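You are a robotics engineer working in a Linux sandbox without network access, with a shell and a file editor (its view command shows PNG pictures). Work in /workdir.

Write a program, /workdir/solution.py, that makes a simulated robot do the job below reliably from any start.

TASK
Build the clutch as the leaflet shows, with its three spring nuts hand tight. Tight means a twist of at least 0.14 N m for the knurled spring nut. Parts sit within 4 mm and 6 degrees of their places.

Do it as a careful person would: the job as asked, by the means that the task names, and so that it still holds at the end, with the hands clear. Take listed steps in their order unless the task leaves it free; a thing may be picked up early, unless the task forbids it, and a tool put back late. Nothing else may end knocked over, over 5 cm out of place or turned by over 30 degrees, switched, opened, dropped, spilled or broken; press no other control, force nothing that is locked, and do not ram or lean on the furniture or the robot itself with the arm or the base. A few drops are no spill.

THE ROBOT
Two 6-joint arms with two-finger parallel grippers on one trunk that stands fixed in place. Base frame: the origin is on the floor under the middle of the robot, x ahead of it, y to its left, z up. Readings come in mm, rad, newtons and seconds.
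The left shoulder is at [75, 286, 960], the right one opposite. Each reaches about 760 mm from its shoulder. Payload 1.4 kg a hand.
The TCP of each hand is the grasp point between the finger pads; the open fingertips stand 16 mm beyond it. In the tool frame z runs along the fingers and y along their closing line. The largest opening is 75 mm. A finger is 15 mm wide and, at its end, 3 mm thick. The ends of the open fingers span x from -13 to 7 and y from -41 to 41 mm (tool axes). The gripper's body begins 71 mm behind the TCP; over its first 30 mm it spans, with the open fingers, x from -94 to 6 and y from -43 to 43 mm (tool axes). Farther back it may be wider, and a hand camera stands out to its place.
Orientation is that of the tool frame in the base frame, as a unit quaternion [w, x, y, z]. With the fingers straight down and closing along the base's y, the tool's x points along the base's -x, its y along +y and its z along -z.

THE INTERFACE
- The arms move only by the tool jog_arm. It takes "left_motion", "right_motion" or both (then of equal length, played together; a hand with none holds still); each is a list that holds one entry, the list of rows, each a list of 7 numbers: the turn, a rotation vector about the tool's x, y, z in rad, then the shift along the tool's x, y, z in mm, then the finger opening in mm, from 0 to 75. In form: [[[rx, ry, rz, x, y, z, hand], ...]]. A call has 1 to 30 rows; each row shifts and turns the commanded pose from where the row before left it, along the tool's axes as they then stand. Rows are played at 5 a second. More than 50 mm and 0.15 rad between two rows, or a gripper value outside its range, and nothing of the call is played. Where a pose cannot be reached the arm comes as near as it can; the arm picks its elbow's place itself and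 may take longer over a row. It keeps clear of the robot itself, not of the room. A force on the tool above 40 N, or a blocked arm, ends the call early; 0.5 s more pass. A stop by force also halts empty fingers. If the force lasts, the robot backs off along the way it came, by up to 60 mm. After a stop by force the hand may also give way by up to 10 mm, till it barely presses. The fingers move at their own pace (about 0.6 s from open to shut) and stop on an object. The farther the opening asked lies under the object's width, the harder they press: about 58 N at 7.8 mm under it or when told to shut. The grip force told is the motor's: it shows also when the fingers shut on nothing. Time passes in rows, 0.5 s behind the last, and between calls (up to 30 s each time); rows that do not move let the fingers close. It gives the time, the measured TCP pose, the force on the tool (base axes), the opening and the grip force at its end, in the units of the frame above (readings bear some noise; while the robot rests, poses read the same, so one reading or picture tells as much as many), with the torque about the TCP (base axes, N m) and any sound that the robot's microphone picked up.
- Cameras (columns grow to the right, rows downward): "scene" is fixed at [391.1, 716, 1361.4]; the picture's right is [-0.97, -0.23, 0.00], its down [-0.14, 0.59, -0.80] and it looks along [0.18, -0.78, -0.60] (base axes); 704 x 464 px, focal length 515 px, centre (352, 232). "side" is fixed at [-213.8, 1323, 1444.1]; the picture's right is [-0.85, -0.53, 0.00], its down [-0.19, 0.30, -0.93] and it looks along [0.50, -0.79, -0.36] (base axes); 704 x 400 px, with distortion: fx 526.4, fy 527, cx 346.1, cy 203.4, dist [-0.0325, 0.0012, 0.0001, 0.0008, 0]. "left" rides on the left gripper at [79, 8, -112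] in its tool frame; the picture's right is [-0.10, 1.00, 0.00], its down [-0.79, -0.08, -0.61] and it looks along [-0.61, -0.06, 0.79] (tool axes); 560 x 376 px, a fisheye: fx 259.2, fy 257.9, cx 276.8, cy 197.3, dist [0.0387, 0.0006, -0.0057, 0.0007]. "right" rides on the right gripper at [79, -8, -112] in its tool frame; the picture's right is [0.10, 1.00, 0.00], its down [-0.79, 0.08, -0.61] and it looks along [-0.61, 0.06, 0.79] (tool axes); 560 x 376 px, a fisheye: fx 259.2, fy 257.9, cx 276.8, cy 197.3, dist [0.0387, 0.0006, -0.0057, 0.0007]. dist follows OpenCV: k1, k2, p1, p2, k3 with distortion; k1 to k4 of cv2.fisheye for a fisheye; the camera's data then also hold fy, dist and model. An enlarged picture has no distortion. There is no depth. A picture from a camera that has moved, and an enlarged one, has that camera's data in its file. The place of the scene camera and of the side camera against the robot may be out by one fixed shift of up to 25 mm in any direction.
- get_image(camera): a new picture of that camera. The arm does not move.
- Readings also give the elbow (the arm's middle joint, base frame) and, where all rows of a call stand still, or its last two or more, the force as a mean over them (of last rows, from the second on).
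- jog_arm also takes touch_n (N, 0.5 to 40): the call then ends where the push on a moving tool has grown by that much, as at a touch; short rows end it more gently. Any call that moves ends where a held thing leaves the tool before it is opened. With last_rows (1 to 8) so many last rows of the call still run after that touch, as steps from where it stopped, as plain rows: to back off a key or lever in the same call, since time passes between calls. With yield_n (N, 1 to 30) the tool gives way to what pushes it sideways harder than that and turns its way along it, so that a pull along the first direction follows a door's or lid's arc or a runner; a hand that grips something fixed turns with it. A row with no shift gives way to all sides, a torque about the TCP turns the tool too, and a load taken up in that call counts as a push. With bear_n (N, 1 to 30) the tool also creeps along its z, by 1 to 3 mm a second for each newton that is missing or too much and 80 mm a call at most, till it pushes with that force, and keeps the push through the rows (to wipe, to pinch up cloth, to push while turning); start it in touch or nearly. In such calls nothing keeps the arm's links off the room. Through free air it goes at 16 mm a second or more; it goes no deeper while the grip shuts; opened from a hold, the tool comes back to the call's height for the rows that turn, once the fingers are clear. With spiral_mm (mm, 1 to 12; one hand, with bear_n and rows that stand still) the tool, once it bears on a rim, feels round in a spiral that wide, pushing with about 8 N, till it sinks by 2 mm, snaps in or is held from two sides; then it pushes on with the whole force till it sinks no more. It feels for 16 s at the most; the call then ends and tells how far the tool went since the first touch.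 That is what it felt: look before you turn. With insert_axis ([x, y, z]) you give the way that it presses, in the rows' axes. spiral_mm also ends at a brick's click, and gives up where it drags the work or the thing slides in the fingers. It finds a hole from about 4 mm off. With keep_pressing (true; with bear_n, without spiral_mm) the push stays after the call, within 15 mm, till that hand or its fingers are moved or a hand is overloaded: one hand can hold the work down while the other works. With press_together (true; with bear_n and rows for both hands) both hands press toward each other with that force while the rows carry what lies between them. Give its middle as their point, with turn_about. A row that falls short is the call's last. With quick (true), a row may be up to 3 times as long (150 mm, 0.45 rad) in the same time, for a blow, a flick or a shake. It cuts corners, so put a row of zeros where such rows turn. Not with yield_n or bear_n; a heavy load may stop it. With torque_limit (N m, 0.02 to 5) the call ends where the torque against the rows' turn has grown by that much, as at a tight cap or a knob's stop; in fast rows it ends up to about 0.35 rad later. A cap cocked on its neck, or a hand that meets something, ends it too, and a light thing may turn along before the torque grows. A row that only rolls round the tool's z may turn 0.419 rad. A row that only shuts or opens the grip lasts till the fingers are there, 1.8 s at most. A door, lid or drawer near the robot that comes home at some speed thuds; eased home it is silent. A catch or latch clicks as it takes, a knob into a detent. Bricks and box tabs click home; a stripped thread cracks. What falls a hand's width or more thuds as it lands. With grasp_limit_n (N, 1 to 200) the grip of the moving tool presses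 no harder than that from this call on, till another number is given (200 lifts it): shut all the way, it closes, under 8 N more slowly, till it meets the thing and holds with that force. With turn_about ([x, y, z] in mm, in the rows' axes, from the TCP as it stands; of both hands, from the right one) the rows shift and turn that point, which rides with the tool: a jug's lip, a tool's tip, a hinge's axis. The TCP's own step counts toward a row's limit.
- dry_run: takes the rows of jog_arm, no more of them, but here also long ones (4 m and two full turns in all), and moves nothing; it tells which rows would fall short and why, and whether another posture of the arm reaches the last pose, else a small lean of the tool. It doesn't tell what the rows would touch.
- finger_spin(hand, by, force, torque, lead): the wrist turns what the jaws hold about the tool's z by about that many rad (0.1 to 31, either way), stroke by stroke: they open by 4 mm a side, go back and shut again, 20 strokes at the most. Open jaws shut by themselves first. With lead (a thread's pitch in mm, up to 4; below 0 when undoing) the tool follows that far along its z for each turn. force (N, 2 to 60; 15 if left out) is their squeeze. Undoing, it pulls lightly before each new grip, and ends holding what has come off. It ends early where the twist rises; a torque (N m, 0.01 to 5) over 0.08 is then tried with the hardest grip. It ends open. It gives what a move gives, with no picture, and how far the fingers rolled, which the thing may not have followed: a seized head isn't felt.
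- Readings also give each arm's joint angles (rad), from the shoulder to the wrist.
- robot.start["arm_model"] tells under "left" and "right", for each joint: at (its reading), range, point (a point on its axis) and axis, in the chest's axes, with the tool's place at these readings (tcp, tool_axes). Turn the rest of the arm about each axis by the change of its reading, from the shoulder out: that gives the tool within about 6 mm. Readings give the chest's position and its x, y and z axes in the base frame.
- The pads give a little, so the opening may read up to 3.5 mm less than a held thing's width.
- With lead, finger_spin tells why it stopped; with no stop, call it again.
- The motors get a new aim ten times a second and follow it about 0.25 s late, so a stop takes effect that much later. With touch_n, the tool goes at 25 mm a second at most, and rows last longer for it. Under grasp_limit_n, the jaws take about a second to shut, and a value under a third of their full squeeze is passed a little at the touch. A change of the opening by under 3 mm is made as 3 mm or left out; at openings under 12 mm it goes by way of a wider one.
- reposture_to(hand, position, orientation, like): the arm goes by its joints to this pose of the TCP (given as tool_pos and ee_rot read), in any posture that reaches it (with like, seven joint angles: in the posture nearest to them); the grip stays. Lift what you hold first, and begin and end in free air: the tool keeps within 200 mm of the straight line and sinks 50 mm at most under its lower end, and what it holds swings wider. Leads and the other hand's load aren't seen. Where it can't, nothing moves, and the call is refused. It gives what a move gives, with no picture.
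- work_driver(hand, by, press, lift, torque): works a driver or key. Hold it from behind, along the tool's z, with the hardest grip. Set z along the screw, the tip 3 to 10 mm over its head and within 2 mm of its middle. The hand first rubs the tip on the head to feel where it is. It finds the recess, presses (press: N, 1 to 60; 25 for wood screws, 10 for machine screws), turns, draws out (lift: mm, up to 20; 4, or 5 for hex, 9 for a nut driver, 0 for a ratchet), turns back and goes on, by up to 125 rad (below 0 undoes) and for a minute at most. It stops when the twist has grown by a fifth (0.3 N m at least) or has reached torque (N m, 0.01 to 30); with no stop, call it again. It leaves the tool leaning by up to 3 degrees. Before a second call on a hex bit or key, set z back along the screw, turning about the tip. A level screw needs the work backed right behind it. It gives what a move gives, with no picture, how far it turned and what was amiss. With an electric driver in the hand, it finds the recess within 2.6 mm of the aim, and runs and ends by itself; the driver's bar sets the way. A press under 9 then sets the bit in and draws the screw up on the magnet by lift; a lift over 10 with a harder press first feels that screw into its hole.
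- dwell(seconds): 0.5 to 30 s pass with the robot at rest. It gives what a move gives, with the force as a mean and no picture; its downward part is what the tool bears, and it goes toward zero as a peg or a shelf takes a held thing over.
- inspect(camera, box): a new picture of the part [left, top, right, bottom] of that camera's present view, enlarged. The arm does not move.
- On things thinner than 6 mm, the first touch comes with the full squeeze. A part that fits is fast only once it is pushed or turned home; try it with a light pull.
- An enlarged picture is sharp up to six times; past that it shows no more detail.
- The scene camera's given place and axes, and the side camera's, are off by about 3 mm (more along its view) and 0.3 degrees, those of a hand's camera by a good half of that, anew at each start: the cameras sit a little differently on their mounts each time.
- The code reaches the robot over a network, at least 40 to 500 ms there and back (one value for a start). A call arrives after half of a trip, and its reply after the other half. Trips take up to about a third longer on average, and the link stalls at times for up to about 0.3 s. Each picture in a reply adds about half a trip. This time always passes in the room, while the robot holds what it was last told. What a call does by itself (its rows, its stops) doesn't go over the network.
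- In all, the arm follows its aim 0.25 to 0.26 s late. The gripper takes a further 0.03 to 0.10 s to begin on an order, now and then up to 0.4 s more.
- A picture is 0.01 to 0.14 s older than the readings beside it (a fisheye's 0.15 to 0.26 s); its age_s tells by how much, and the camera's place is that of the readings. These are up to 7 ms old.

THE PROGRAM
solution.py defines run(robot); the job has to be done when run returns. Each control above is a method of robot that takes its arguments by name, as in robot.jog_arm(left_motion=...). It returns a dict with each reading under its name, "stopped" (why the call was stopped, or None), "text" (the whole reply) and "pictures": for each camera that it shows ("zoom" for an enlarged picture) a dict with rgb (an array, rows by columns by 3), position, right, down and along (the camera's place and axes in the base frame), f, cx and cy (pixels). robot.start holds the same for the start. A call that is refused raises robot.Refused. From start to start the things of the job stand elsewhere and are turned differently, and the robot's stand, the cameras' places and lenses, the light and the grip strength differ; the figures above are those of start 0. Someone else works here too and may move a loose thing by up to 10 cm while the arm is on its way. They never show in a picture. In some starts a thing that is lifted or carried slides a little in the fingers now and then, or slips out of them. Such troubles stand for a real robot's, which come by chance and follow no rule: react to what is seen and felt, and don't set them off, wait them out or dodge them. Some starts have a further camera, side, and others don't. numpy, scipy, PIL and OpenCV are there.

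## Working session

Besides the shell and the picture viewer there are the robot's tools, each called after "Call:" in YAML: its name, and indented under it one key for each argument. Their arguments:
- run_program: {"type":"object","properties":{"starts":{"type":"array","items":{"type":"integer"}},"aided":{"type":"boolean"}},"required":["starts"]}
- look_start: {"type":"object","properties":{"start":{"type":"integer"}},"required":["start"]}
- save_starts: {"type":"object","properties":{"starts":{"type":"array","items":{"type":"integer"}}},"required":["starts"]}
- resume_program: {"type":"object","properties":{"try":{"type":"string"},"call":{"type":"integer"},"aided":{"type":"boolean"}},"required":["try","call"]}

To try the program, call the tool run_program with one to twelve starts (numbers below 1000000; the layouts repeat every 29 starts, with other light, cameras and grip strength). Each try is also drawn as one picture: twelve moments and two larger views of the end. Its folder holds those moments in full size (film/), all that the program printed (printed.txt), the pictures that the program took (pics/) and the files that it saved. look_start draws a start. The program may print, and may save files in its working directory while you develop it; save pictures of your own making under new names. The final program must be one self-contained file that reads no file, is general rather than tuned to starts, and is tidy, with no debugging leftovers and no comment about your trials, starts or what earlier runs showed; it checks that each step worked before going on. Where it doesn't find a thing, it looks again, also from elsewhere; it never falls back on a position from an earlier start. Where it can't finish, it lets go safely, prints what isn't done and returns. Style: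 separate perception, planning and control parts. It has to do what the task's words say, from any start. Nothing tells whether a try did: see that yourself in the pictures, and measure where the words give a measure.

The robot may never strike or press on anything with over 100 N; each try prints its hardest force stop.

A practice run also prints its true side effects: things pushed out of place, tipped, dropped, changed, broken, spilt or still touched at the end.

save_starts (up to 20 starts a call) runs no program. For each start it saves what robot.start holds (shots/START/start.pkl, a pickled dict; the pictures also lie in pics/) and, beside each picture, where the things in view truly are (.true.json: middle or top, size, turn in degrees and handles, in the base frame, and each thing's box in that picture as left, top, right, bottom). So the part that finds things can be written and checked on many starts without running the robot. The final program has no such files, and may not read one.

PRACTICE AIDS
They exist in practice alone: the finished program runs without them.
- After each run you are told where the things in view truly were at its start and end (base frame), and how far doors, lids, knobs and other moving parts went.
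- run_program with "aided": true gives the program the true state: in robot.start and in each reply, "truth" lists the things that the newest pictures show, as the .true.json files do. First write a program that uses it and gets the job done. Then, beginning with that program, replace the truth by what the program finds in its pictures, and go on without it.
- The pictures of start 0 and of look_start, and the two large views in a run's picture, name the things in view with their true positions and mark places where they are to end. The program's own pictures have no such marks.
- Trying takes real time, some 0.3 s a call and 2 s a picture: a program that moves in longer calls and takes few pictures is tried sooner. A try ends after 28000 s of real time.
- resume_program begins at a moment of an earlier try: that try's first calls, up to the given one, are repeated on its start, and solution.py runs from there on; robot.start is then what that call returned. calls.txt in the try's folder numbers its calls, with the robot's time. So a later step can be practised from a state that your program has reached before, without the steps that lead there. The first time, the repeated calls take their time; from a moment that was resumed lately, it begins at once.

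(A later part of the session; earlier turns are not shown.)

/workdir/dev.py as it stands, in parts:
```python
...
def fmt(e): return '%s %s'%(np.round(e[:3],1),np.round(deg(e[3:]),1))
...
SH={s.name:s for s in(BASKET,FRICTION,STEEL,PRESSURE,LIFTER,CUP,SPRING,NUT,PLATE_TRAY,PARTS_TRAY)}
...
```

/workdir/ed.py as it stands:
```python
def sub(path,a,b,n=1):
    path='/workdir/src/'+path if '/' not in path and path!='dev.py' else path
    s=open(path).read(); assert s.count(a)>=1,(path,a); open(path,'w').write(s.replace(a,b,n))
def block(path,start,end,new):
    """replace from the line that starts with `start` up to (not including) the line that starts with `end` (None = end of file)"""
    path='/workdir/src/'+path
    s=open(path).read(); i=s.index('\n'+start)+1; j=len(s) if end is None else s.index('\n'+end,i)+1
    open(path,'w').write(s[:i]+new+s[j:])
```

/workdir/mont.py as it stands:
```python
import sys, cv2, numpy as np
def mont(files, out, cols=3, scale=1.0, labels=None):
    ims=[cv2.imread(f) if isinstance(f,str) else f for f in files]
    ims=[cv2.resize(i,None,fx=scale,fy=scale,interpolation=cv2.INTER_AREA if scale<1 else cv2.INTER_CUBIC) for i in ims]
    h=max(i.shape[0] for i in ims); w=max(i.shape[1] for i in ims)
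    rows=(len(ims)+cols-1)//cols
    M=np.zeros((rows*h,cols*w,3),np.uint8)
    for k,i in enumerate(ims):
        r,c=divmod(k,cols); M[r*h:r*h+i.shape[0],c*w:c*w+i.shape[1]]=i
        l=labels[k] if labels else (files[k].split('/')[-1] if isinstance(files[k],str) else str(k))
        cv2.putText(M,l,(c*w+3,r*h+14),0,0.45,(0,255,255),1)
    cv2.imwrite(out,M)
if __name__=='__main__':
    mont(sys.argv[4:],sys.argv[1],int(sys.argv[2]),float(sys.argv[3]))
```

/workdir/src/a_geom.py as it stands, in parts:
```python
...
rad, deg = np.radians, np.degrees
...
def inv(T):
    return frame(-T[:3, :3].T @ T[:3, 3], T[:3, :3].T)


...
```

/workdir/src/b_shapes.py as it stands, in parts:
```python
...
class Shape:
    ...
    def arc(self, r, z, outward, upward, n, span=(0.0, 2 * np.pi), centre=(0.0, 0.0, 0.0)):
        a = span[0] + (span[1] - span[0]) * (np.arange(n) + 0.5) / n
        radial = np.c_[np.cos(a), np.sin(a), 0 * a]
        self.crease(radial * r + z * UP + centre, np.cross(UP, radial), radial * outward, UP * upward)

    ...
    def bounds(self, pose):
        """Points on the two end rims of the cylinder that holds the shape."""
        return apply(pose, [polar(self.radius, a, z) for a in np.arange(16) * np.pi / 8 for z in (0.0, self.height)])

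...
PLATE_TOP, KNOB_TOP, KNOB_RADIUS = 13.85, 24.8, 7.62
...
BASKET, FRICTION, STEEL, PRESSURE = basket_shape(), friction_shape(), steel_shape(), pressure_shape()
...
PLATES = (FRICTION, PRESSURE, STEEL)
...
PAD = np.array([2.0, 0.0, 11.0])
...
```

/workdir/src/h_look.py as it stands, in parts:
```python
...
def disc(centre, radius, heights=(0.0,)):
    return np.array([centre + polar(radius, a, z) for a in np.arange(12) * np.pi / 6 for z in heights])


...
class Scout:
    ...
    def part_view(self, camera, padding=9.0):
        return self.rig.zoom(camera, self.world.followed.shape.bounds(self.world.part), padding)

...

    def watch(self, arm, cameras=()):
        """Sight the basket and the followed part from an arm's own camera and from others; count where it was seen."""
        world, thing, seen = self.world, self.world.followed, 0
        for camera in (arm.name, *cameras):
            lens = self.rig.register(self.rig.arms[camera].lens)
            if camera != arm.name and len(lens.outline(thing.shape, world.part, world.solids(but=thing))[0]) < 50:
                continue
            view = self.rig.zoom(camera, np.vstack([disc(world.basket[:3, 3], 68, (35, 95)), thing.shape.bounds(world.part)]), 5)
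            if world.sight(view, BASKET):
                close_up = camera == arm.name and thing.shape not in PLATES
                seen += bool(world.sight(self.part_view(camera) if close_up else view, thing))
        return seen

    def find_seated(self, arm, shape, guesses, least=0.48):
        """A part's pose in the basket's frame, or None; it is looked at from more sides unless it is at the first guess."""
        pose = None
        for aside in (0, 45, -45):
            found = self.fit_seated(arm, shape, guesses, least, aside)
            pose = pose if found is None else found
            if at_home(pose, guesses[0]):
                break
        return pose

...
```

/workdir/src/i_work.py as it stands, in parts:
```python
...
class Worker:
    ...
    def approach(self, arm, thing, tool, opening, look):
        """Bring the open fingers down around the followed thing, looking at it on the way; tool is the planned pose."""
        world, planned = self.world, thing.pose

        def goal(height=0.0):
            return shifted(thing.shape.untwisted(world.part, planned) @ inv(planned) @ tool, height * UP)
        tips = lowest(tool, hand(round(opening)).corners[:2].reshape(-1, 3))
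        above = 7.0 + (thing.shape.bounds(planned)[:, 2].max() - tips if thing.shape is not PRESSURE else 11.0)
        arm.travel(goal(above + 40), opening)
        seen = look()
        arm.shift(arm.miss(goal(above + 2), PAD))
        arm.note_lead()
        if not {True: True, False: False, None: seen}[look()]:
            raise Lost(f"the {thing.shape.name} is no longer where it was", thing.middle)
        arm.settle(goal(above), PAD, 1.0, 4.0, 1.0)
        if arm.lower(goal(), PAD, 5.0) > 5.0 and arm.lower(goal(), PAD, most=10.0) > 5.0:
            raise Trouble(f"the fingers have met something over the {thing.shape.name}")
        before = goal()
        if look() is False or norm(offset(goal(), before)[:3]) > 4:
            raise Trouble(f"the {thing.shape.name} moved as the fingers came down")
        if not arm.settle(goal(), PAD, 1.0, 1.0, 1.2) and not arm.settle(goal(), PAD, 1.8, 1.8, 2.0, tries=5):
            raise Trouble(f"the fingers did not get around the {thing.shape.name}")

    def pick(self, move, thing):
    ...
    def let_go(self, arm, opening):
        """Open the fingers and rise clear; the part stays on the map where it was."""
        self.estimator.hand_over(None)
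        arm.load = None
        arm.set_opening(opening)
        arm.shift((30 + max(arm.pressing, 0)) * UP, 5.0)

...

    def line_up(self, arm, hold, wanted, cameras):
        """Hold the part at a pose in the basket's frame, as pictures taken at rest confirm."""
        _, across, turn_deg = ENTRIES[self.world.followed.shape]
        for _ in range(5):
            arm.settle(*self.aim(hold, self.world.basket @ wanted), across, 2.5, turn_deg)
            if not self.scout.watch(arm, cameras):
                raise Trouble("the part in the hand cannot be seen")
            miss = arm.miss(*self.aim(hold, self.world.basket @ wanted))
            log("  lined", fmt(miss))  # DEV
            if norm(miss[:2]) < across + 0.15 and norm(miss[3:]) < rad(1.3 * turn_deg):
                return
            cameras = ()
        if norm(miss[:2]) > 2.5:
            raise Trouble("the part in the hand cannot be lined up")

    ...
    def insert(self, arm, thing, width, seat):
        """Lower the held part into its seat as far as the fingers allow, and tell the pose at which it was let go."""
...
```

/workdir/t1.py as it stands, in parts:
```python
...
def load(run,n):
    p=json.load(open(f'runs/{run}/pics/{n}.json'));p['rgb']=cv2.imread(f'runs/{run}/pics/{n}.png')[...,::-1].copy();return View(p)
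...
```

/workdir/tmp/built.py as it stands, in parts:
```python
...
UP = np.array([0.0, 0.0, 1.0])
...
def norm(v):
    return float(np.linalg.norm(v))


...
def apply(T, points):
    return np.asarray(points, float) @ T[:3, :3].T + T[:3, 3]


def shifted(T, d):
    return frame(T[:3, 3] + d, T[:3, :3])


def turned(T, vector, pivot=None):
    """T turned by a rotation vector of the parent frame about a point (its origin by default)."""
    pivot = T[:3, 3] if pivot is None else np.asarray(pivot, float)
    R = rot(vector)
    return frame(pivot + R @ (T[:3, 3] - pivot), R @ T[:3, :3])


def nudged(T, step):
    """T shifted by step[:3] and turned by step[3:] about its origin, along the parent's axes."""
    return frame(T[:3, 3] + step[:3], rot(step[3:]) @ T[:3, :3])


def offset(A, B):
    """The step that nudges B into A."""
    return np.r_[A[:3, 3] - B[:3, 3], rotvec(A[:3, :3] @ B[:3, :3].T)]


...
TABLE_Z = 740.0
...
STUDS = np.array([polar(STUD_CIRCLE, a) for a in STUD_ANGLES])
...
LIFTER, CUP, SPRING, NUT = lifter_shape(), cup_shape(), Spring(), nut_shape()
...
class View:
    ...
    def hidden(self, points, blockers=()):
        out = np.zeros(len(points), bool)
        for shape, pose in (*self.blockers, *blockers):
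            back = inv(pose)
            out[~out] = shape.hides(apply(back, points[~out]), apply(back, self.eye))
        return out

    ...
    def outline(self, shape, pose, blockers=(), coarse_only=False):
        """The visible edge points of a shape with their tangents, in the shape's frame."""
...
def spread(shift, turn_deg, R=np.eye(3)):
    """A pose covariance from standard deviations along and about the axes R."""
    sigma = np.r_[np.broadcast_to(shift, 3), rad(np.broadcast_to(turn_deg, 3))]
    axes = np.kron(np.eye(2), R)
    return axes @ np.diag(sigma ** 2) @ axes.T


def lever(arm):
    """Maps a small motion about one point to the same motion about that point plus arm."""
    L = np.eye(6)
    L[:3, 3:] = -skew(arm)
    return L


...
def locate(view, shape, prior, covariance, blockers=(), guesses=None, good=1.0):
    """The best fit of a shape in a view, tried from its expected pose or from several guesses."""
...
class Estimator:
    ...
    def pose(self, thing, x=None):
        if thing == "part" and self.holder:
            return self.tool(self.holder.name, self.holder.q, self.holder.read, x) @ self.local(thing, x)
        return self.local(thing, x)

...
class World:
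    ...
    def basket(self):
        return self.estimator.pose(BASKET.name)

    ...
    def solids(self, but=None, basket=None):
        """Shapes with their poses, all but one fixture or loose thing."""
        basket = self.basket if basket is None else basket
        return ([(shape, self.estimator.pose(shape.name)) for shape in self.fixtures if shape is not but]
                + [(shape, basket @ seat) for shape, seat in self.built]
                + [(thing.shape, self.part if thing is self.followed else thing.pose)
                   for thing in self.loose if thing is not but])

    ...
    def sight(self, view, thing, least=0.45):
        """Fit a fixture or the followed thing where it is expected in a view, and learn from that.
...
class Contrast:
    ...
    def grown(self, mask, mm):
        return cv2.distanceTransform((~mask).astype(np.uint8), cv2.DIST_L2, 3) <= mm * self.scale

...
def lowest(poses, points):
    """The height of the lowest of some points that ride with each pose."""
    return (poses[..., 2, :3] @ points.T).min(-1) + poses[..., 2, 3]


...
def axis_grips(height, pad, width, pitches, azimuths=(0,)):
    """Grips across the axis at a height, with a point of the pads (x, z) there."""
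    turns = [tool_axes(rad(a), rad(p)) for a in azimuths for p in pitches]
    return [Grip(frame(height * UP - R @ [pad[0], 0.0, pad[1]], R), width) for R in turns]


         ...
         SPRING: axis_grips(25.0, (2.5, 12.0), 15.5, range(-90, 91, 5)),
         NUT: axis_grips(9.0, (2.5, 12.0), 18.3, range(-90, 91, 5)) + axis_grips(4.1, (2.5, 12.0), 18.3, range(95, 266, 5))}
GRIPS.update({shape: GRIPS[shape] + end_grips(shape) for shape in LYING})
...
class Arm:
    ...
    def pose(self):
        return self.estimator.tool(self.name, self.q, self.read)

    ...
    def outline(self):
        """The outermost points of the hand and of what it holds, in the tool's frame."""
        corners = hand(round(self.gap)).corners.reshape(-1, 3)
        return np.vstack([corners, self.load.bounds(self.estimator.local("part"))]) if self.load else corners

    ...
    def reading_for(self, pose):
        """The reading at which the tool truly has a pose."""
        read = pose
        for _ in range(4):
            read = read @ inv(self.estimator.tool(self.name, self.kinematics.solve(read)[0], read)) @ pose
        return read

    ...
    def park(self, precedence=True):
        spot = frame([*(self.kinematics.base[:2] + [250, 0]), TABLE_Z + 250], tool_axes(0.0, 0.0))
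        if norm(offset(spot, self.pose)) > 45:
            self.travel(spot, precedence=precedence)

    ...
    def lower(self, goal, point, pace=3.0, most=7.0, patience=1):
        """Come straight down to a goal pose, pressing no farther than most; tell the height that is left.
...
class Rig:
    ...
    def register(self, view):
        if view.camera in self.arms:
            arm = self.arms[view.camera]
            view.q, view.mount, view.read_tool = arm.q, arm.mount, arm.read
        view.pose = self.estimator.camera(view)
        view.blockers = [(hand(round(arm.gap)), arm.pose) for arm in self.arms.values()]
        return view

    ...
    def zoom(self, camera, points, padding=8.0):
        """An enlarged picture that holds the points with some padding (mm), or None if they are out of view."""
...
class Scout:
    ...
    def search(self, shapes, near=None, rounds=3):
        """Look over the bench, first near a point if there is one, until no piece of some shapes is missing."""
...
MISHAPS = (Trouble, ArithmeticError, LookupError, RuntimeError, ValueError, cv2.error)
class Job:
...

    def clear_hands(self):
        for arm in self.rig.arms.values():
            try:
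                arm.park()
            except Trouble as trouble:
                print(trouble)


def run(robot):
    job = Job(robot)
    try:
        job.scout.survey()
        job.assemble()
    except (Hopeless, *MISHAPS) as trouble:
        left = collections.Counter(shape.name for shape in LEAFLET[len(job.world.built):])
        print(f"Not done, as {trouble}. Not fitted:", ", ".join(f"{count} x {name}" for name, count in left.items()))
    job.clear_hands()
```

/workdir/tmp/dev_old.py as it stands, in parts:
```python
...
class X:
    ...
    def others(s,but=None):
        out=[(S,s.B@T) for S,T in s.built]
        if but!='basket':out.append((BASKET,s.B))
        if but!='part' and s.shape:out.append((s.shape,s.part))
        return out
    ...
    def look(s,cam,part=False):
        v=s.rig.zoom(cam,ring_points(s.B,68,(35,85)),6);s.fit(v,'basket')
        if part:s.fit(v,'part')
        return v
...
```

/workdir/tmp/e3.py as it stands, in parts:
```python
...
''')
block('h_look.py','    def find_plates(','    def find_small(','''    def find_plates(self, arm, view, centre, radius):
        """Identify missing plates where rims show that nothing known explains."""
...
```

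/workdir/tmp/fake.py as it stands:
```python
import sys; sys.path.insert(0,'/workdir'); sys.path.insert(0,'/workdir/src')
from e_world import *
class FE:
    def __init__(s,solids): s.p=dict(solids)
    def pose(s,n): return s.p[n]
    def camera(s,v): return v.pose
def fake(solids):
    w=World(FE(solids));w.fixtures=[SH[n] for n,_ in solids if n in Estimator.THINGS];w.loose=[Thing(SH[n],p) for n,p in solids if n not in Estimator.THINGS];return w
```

```bash
cd /workdir && cp tmp/built.py solution.py; ./T 032 | cut -c5-260; grep -h "TIGHT\|GAVE" runs/032_*/log.txt | awk '{print $3,$4}' | sort | uniq -c; cat runs/032_*/printed.txt | head; grep -h '!!' runs/032_*/log.txt | cut -d'!' -f3 | sed -E 's/[-0-9.]+/N/g' | cut -c1-90 | sort | uniq -c | sort -rn | head -8
```

```text
start293 cp 15 2089 cpu 116.69 rss 244 | [15]1782s BLOCKED
start297 cp 15 1976 cpu 160.70 rss 249 | [8]645s cup is no longer where it was; [8]717s BLOCKED; [9]769s BLOCKED
start298 cp 15 1968 cpu 144.93 rss 241 | [11]830s spring is no longer where it was
start302 cp 15 1971 cpu 122.78 rss 233 | [6]484s pressure has met something; [8]731s BLOCKED; [9]806s BLOCKED
start305 cp 15 1916 cpu 113.11 rss 233 | [5]427s BLOCKED; [15]1532s setdown
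start306 cp 15 1869 cpu 133.87 rss 245 | [5]436s BLOCKED; [12]870s BLOCKED
start308 cp 15 1897 cpu 116.65 rss 233 | [5]392s BLOCKED; [14]1168s nut moved as fingers came down; [15]1520s setdown
start311 cp 15 2419 cpu 128.90 rss 233 | [0]124s friction slipped out of left hand; [5]536s part in hand cannot be seen x3; [9]1078s BLOCKED; [10]1160s BLOCKED; [15]2014s setdown
start312 cp 15 2102 cpu 112.27 rss 221 | [13]1060s BLOCKED; [14]1432s BLOCKED; [15]1786s BLOCKED
start314 cp 15 1866 cpu 113.10 rss 245 | [7]511s BLOCKED; [13]919s BLOCKED; [15]1574s BLOCKED
start316 cp 15 1919 cpu 114.40 rss 233 | 
start317 cp 15 2083 cpu 119.65 rss 239 | [14]1388s BLOCKED; [15]1686s nut is no longer where it was
     36 TIGHT True
      1  jog_arm stopped in row N (left hand): the held thing left the tool; the commanded pose is
```

```bash
cd /workdir && W=150 ./S runs/032_start311 5 6 | grep -v "lower\|grip\|in hand" | head -34; echo; grep -B2 "has met something" runs/032_start302/log.txt | cut -c1-330; python3 - <<'EOF'
import glob,re,numpy as np
out=[]
for d in sorted(glob.glob('/workdir/runs/032_*')):
    cur=[];row=[]
    for l in open(d+'/log.txt'):
        m=re.search(r'tighten \[(.*?)\]',l)
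        if m:cur.append(np.array(m.group(1).split(),float))
        if 'TIGHT' in l:row.append('%d:%.2f/%.2f'%(len(cur),np.median(np.array(cur[-2:])[:,1:]),np.max(cur)));cur=[]
    print(d[-3:],*row,end=' | ')
EOF
```

```text
 483 c333 CHECKPOINT 5
 487 c336 #172 right lifter q 0.85 105 innov [-0.7  0.1  0.4] [-0.2 -0.1 -0. ] sur 0
 487 c336 MOVE clutch lifter [ 422.6 -259.1  749. ] tilt 0.0 yaw -0.0 right cost 1.00 pitch 55 rest False
 493 c338 #173 right lifter q 0.77 120 innov [ 0.9 -0.1 -0.4] [-0.1  0.1 -0. ] sur 0
 495 c340 #174 right lifter q 0.79 115 innov [ 0.1  0.8 -0.7] [-0.  0. -0.] sur 1
 506 c351 #175 right lifter q 0.75 101 innov [-0.4  0.6 -0.1] [-0.2 -0.   0. ] sur 1
 511 c354 #176 right lifter q 0.74 71 innov [0.1 0.1 0. ] [-0.4  0.8  0. ] sur 1
 511 c354 placing [-0.  -0.  48.7] tilt 0.0 yaw 150.0 pitch 56 cost 0.72
 518 c358 #178 right lifter q 0.71 70 innov [ 0.4  0.7 -0.2] [0.  0.2 0. ] sur 0
 518 c359 #180 left lifter q 0.69 56 innov [-0.1 -0.1 -0. ] [ 0.1 -0.2 -0. ] sur 0
 536 c374 #182 right lifter q 0.73 30 innov [ 0.1  0.2 -0.1] [ 0.3 -0.1 -0. ] UNSEEN
 536 c374 TROUBLE the part in the hand cannot be seen 
 539 c376 #183 right lifter q 0.75 70 innov [ 0.6  1.1 -0.3] [-0.8  0.6  0. ] sur 0
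 546 c380 #185 right lifter q 0.75 70 innov [ 0.7  0.6 -0.1] [ 0.1 -0.1 -0. ] sur 1
 568 c396 #188 right lifter q 0.84 105 innov [-0.2 -0.6  0.3] [-0.2 -0.1 -0. ] sur 0
 568 c396 MOVE clutch lifter [ 450.6 -188.9  749. ] tilt 0.0 yaw 30.3 right cost 1.02 pitch 55 rest False
 573 c398 #189 right lifter q 0.81 120 innov [0.7 0.3 0.3] [-0.  -0.1 -0. ] sur 0
 576 c400 #190 right lifter q 0.81 116 innov [-0.5 -0.4  0.1] [ 0.  -0.2  0. ] sur 0
 581 c405 #191 right lifter q 0.76 101 innov [-0.4 -0.3 -0.2] [-0. -0. -0.] sur 0
 585 c408 #192 right lifter q 0.78 70 innov [0.4 0.5 0.1] [-0.3  0.9  0. ] sur 2
 585 c408 placing [-0.  -0.  49.9] tilt 0.0 yaw 150.0 pitch 56 cost 0.79
 592 c412 #194 right lifter q 0.75 70 innov [ 0.4  0.5 -0. ] [-0.2  0.2 -0. ] sur 1
 592 c413 #196 left lifter q 0.69 59 innov [-0.  -0.   0.1] [ 0.4 -0.2  0. ] sur 1
 614 c432 #198 right lifter q 0.76 30 innov [ 0.1  0.1 -0. ] [ 0.1 -0.1 -0. ] UNSEEN
 614 c432 TROUBLE the part in the hand cannot be seen 
 617 c434 #199 right lifter q 0.74 70 innov [ 0.6  0.9 -0.2] [-0.7  0.4  0. ] sur 0
 624 c438 #201 right lifter q 0.79 70 innov [ 0.3  0.4 -0. ] [-0.1  0.1  0. ] sur 1
 648 c456 #204 right lifter q 0.85 106 innov [-0.1 -0.5  0.4] [-0.2 -0.1  0. ] sur 0
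 648 c456 MOVE clutch lifter [ 451.5 -188.9  749. ] tilt 0.0 yaw 30.2 right cost 1.02 pitch 55 rest False
 654 c458 #205 right lifter q 0.81 123 innov [0.  1.  0.1] [-0.1 -0.1 -0. ] sur 0
 656 c460 #206 right lifter q 0.80 116 innov [-0.4 -0.1  0.1] [ 0.1 -0.1  0. ] sur 0
 662 c466 #207 right lifter q 0.77 101 innov [ 0.3 -0.8  0.2] [ 0.  -0.1  0. ] sur 1
 667 c469 #208 right lifter q 0.80 69 innov [ 0.2  0.5 -0.1] [-1.3  0.3  0. ] sur 2
 667 c469 placing [-0.  -0.  48.7] tilt 0.0 yaw 150.0 pitch 56 cost 0.72

 484 c373   gap 14.80 13.30
 484 c373   lower 0.1,-0.5,-26.0/-4 -1.8,-0.2,-23.1/-0 0.3,0.2,-14.6/-2 -0.5,-0.6,-9.9/1 -0.7,-0.4,-9.5/7 -0.4,-0.8,-9.4/7 -0.7,0.3,-9.6/7 turn [-0.2  0.4  0. ]
 484 c373 TROUBLE the pressure plate has met something 
293 3:0.14/0.33 3:0.15/0.34 4:0.16/0.41 | 297 3:0.20/0.36 3:0.21/0.34 4:0.21/0.29 | 298 3:0.21/0.41 2:0.18/0.32 3:0.12/0.35 | 302 3:0.21/0.28 2:0.29/0.38 2:0.17/0.42 | 305 2:0.15/0.30 3:0.17/0.40 6:0.17/0.34 | 306 4:0.20/0.30 2:0.22/0.32 2:0.24/0.33 | 308 2:0.16/0.29 2:0.13/0.28 2:0.24/0.34 | 311 5:0.17/0.45 2:0.12/0.35 4:0.14/0.35 | 312 3:0.20/0.36 2:0.21/0.37 3:0.23/0.36 | 314 2:0.18/0.31 2:0.23/0.34 3:0.20/0.27 | 316 3:0.22/0.44 3:0.17/0.27 4:0.23/0.54 | 317 3:0.17/0.40 2:0.20/0.36 3:0.14/0.39 | 
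```

```bash
cd /workdir && W=150 ./S runs/032_start302 6 7 | grep -v "lower\|in hand\|lined" | head -32 | cut -c1-140; python3 mont.py tmp/o.png 4 0.55 $(awk '$1>=468 && $1<=490' runs/032_start302/log.txt | grep "plate q" | sed -E 's/.*#([0-9]+).*/runs\/032_start302\/dbg\/\1_*/' | tail -4)
```

```text
 440 c341 CHECKPOINT 6
 445 c344 #170 right plate q 0.81 250 innov [ 0.1 -0.   0.9] [-0.  -0.1 -0. ] sur 1
 445 c344 MOVE pressure plate [ 616.4 -459.8  758. ] tilt 0.0 yaw 33.0 right cost 0.47 pitch 40 rest False
 453 c347 #171 right plate q 0.83 288 innov [ 0.3 -1.2 -0.1] [-0.1 -0.1 -0.2] sur 1
 455 c349 #172 right plate q 0.81 285 innov [-0.2  0.4  0.1] [-0.  0. -0.] sur 0
 461 c355 #173 right plate q 0.81 254 innov [ 0.1  1.3 -0.2] [-0.1  0.   0.1] sur 2
 464 c358 grip 14.80 expected 15.50 False
 467 c360 #174 right plate q 0.79 248 innov [0.4 1.  0.4] [-0.4 -0.3 -0.5] sur 2
 467 c360 placing [-0.   0.  55.8] tilt 0.0 yaw 120.0 pitch 40 cost 0.19
 474 c362   gap 14.80 13.30
 474 c363 #176 right plate q 0.52 247 innov [1.1 0.5 0.1] [-0.  -0.1  0.3] sur 24
 474 c364 #178 left plate q 0.56 236 innov [ 0.8  0.6 -0.3] [-0.1 -0.1 -0. ] sur 6
 476 c365   gap 14.80 13.30
 477 c366   gap 14.80 13.30
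 478 c367   gap 14.80 13.30
 479 c368   gap 14.80 13.30
 480 c369   gap 14.80 13.30
 481 c370   gap 14.80 13.30
 482 c371   gap 14.80 13.30
 483 c372   gap 14.80 13.30
 484 c373   gap 14.80 13.30
 484 c373 TROUBLE the pressure plate has met something 
 487 c374   gap 14.80 13.30
 487 c375 #179 right plate q 0.76 236 innov [0.5 0.4 0.1] [ -0.2   0.1 -19.9] sur 4
 488 c376   gap 14.80 13.30
 494 c377   gap 14.80 13.30
 494 c379 #181 right plate q 0.80 236 innov [ 0. -0. -0.] [ 0.  0. -0.] sur 0
 495 c380   gap 14.80 13.30
 496 c381   gap 14.80 13.30
 497 c382   gap 14.80 13.30
 498 c383   gap 14.80 13.30
 499 c384   gap 14.80 13.30
```

View /workdir/tmp/o.png

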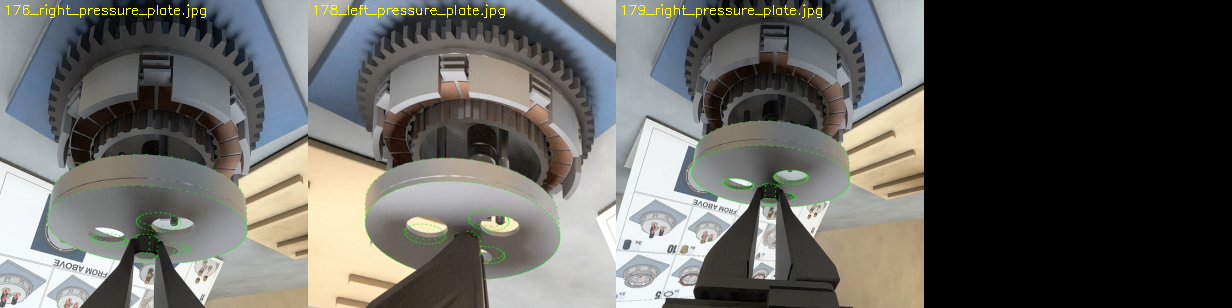

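```bash
cd /workdir && grep -n "false_turns" src/b_shapes.py; grep -n -A8 "^class Pressure\|^def pressure" src/b_shapes.py | head -24; grep -n "\.watch(" src/*.py
```

```text
31:        self.cylinders, self.solids, self.boxes, self.false_turns = [], [], [], []
153:        return [pose @ frame(R=rot_z(a)) for a in self.false_turns]
248:    s.false_turns = rad([15, -15])
266:def pressure_shape():
267-    s = Shape("pressure plate", KNOB_TOP, 56.0, rad(120))
268-    s.arc(56.1, PLATE_TOP, 1, 1, 100)
269-    s.arc(56.1, 0.0, 1, -1, 70)
270-    s.cylinder(56.1, 0.0, PLATE_TOP, 4)
271-    for hole in STUDS:
272-        s.arc(11.33, PLATE_TOP, -1, 1, 30, centre=hole)
273-        s.arc(11.33, PLATE_TOP - 3, -1, -1, 20, centre=hole)
274-    for i in range(6):
src/i_work.py:129:            if not self.scout.watch(arm, cameras):
src/i_work.py:173:        if not self.scout.watch(arm, (arm.other.name,)):
src/i_work.py:213:        self.approach(arm, nut, tool, NUT_OPENING, lambda: bool(self.scout.watch(arm)) or None)
```

```bash
cd /workdir && cat > /tmp/e2.py <<'EOF'
from ed import *
sub('b_shapes.py','''    s.arc(56.1, PLATE_TOP, 1, 1, 100)
''','''    s.false_turns = rad([12, -12, 24, -24])
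    s.arc(56.1, PLATE_TOP, 1, 1, 100)
''')
block('h_look.py','    def watch(self','    def find_seated(','''    def watch(self, arm, cameras=()):
        """Sight the basket and the followed part from an arm's own camera and from others.

        Tell whether both are there, or None if the basket is and the part is hidden."""
        world, thing, seen = self.world, self.world.followed, set()
        for camera in (arm.name, *cameras):
            lens = self.rig.register(self.rig.arms[camera].lens)
            if camera != arm.name and len(lens.outline(thing.shape, world.part, world.solids(but=thing))[0]) < 50:
                continue
            both = np.vstack([disc(world.basket[:3, 3], 68, (35, 95)), thing.shape.bounds(world.part)])
            view = self.rig.zoom(camera, both, 5)
            if world.sight(view, BASKET):
                close_up = camera == arm.name and thing.shape not in PLATES
                seen.add(world.sight(self.part_view(camera) if close_up else view, thing))
        return None if seen == {None} else True in seen

''')
sub('i_work.py','if not self.scout.watch(arm, cameras):','if self.scout.watch(arm, cameras) is False:')
sub('i_work.py','bool(self.scout.watch(arm)) or None','self.scout.watch(arm) or None')
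EOF
PYTHONPATH=. python3 /tmp/e2.py; python3 - <<'EOF'
import sys,glob;sys.path.insert(0,'/workdir/tmp')
from fake import *
for p in ['174_right','176_right','178_left']:
    v,e=load(f'runs/032_start302/views/{p}.pkl');S=[(SH[n],T) for n,T in e['solids']];H=e['held'];ax=np.kron(np.eye(2),H[:3,:3])
    c=lever((inv(H)@e['expected'])[:3,3]-PAD);lee=ax@c@spread([2.5,1,2.5],[3,8,3])@c.T@ax.T
    for cov in(e['doubt'],e['doubt']+lee):
        f=locate(v,PRESSURE,e['expected'],cov,S,good=.62);print(p,'%.2f'%f.quality,fmt(offset(f.pose,e['expected'])))
EOF
grep -h " q 0\.[45]" runs/03[02]_*/log.txt | grep -v "tray\|basket\|discover\|UNSEEN" | awk '{print $5}' | sort | uniq -c | tr '\n' ' '; echo; grep -h "UNSEEN" runs/03[02]_*/log.txt | awk '{print $5}' | sort | uniq -c | tr '\n' ' '
```

```text
174_right 0.80 [0.4 1.  0.4] [-0.4 -0.3 -0.5]
174_right 0.80 [0.3 1.1 0.5] [-0.4 -0.3 -0.5]
176_right 0.53 [1.1 0.5 0.1] [-0.  -0.1  0.2]
176_right 0.76 [ 1.4  0.9 -0. ] [ -0.5  -0.4 -19.3]
178_left 0.57 [ 0.8  0.6 -0.3] [-0.1 -0.1 -0.1]
178_left 0.81 [ 0.8  0.7 -0.1] [ -0.8  -0.6 -19.4]
      1 cup      94 nut       2 plate       1 spring 
     11 basket       2 cup      11 lifter       2 nut       6 spring 
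```

```bash
cd /workdir && cat > /tmp/e2.py <<'EOF'
from ed import *
block('j_job.py','    def clear_hands(self','def run(robot','''    def clear_hands(self):
        """Set down whatever is still held, and take both hands away from the work."""
        for arm in self.rig.arms.values():
            try:
                if arm.load:
                    self.worker.abandon(arm)
                arm.park()
            except MISHAPS as trouble:
                print(f"The {arm.name} hand was not parked: {trouble}")


''')
sub('i_work.py','''    def line_up(self''','''    def abandon(self, arm):
        """Lower the held part straight down onto whatever is under it, and let go."""
        arm.lower(shifted(arm.pose, (TABLE_Z - lowest(arm.pose, arm.outline)) * UP), PAD, 6.0, most=5.0)
        self.let_go(arm, min(arm.gap + 15.0, 75.0))

    def line_up(self''')
sub('i_work.py','''        if not {True: True, False: False, None: seen}[look()]:
''','''        again = look()
        if not (seen if again is None else again):
''')
EOF
PYTHONPATH=. python3 /tmp/e2.py; python3 build.py | tail -1; awk 'length>125 && !/# DEV$/ {print FILENAME":"FNR": "$0}' src/*.py; awk 'length>120' tmp/built.py | wc -l; grep -n "#" tmp/built.py | grep -v "# ====" | cut -c1-150
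```

```text
2944 lines; longest 138 ; over 125: 9
src/b_shapes.py:356:                 for turns in (0, -1 / 3, 1 / 3) for coils in (0, -1, 1) if 0 < abs(turns) + abs(coils) and abs(turns + coils) < 1.2]
src/e_world.py:94:         rests = [p for tray in self.fixtures if tray is not BASKET for p in apply(self.estimator.pose(tray.name), tray.rests)]
src/e_world.py:185:         own, rivals = locate(view, shape, self.part, doubt, solids), [NUT.flipped(self.part)] if shape is NUT else shape.rivals(self.part)
src/e_world.py:291:             count, labels = cv2.connectedComponents(self.grown(~self.grown(self.strength < threshold, 2.2), 2.2).view(np.uint8))
src/f_plan.py:93:          CUP: axis_grips(21.3, (1.5, 9.0), 25.0, range(-115, 116, 5)) + axis_grips(8.0, (2.5, 12.0), 21.0, range(120, 241, 5)),
src/f_plan.py:270:         for aside, spot in itertools.product(rad([90, -90, 60, -60, 120, -120, 30, -30, 150, -150, 0, 180]), self.free_spots(thing)[:2]):
src/f_plan.py:326:         stud = next(stud for stud in STUDS if all(other is not shape or norm(pose[:2, 3] - stud[:2]) > 10 for other, pose in built))
src/i_work.py:50:         self.approach(arm, thing, move.pick.tool, move.pick.opening, lambda: world.sight(self.scout.part_view(arm.name), thing))
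src/i_work.py:204:         return [nudged(arm.reading_for(shifted(turned(start, a * UP, axis_point), a / (2 * np.pi) * UP)), lag) for a in turns]
28
18:# GEOMETRY: poses are 4 x 4 matrices, lengths are mm, angles are rad unless named deg
123:# PART MODELS: edges to look for and solids that hide them; z is up from the underside
538:    # A piece has two cross sections: z, x from and to, y from and to (for a finger: beyond its inner face).
613:# PERCEPTION 1: cameras, and fitting a model's edges to a picture
893:# ARM MODEL: kinematics, and a filter that learns how the readings err
1166:# PERCEPTION 2: what is where on the bench
1572:# PLANNING 1: where to look from
1618:# PLANNING 2: how to hold a part, and how to get it from where it is to where it goes
1917:# CONTROL 1: moving an arm by true poses, and taking pictures
2229:# CONTROL 2: going to look
2515:# CONTROL 3: picking, placing and turning
2519:# For each part: the height of the opening that it goes into, and how well (mm, degrees) it is lined up there.
2778:# THE JOB
```

```bash
cd /workdir && cat > /tmp/e2.py <<'EOF'
from ed import *
sub('b_shapes.py','for coils in (0, -1, 1) if 0 < abs(turns)','for coils in (0, -1, 1)\n                if 0 < abs(turns)')
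sub('e_world.py','''        rests = [p for tray in self.fixtures if tray is not BASKET for p in apply(''','''        rests = [p for tray in self.fixtures if tray is not BASKET
                 for p in apply(''')
sub('e_world.py','''        own, rivals = locate(view, shape, self.part, doubt, solids), [NUT''','''        own = locate(view, shape, self.part, doubt, solids)
        rivals = [NUT''')
sub('e_world.py','''            count, labels = cv2.connectedComponents(self.grown(~self.grown(self.strength < threshold, 2.2), 2.2).view(np.uint8))''','''            wide = self.grown(~self.grown(self.strength < threshold, 2.2), 2.2)
            count, labels = cv2.connectedComponents(wide.view(np.uint8))''')
sub('f_plan.py','''CUP: axis_grips(21.3, (1.5, 9.0), 25.0, range(-115, 116, 5)) + axis_grips(8.0, (2.5, 12.0), 21.0, range(120, 241, 5)),''','''CUP: (axis_grips(21.3, (1.5, 9.0), 25.0, range(-115, 116, 5))
               + axis_grips(8.0, (2.5, 12.0), 21.0, range(120, 241, 5))),''')
sub('f_plan.py','''NUT: axis_grips(9.0, (2.5, 12.0), 18.3, range(-90, 91, 5)) + axis_grips(4.1, (2.5, 12.0), 18.3, range(95, 266, 5))}''','''NUT: (axis_grips(9.0, (2.5, 12.0), 18.3, range(-90, 91, 5))
               + axis_grips(4.1, (2.5, 12.0), 18.3, range(95, 266, 5)))}''')
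sub('f_plan.py','''        for aside, spot in itertools.product(rad([90, -90, 60, -60, 120, -120, 30, -30, 150, -150, 0, 180]), self.free_spots''','''        asides = rad([90, -90, 60, -60, 120, -120, 30, -30, 150, -150, 0, 180])
        for aside, spot in itertools.product(asides, self.free_spots''')
sub('f_plan.py','''        stud = next(stud for stud in STUDS if all(other is not shape or norm(pose[:2, 3] - stud[:2]) > 10 for other, pose in built))''','''        done = [pose[:2, 3] for other, pose in built if other is shape]
        stud = next(stud for stud in STUDS if all(norm(place - stud[:2]) > 10 for place in done))''')
sub('i_work.py','''move.pick.opening, lambda: world.sight(''','''move.pick.opening,
                      lambda: world.sight(''')
sub('i_work.py','''        return [nudged(arm.reading_for(shifted(turned(start, a * UP, axis_point), a / (2 * np.pi) * UP)), lag) for a in turns]''','''        poses = [shifted(turned(start, a * UP, axis_point), a / (2 * np.pi) * UP) for a in turns]
        return [nudged(arm.reading_for(pose), lag) for pose in poses]''')
EOF
PYTHONPATH=. python3 /tmp/e2.py; python3 chk.py | grep -v ' top '; python3 build.py; cp tmp/built.py solution.py; cp -r src bak/v5; python3 - <<'EOF'
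import ast,builtins,symtable
src=open('/workdir/solution.py').read();ns={};exec(compile(src,'s','exec'),ns)
def walk(t):
    for s in t.get_symbols():
        if s.is_global() and s.is_referenced() and s.get_name() not in ns and not hasattr(builtins,s.get_name()):print('UNDEFINED',t.get_name(),s.get_name())
    for c in t.get_children():walk(c)
walk(symtable.symtable(src,'s','exec'));print('ok')
EOF
grep -n "open(\|import \|truth\|print(" solution.py
```

```text
LEFTOVER 215                 k[k] = keep(points[k], margin)
LEFTOVER 310     def keep(points, margin):
UNUSED arg hides eye
UNUSED arg hides eye
2954 lines; longest 125 ; over 125: 0
UNDEFINED top a
UNDEFINED top x
UNDEFINED top y
UNDEFINED top shape
ok
7:import collections
8:import contextlib
9:import functools
10:import itertools
12:import cv2
13:import numpy as np
14:from scipy.spatial import ConvexHull, cKDTree
15:from scipy.spatial.transform import Rotation
2942:                print(f"The {arm.name} hand was not parked: {trouble}")
2952:        print(f"Not done, as {trouble}. Not fitted:", ", ".join(f"{count} x {name}" for name, count in left.items()))
```

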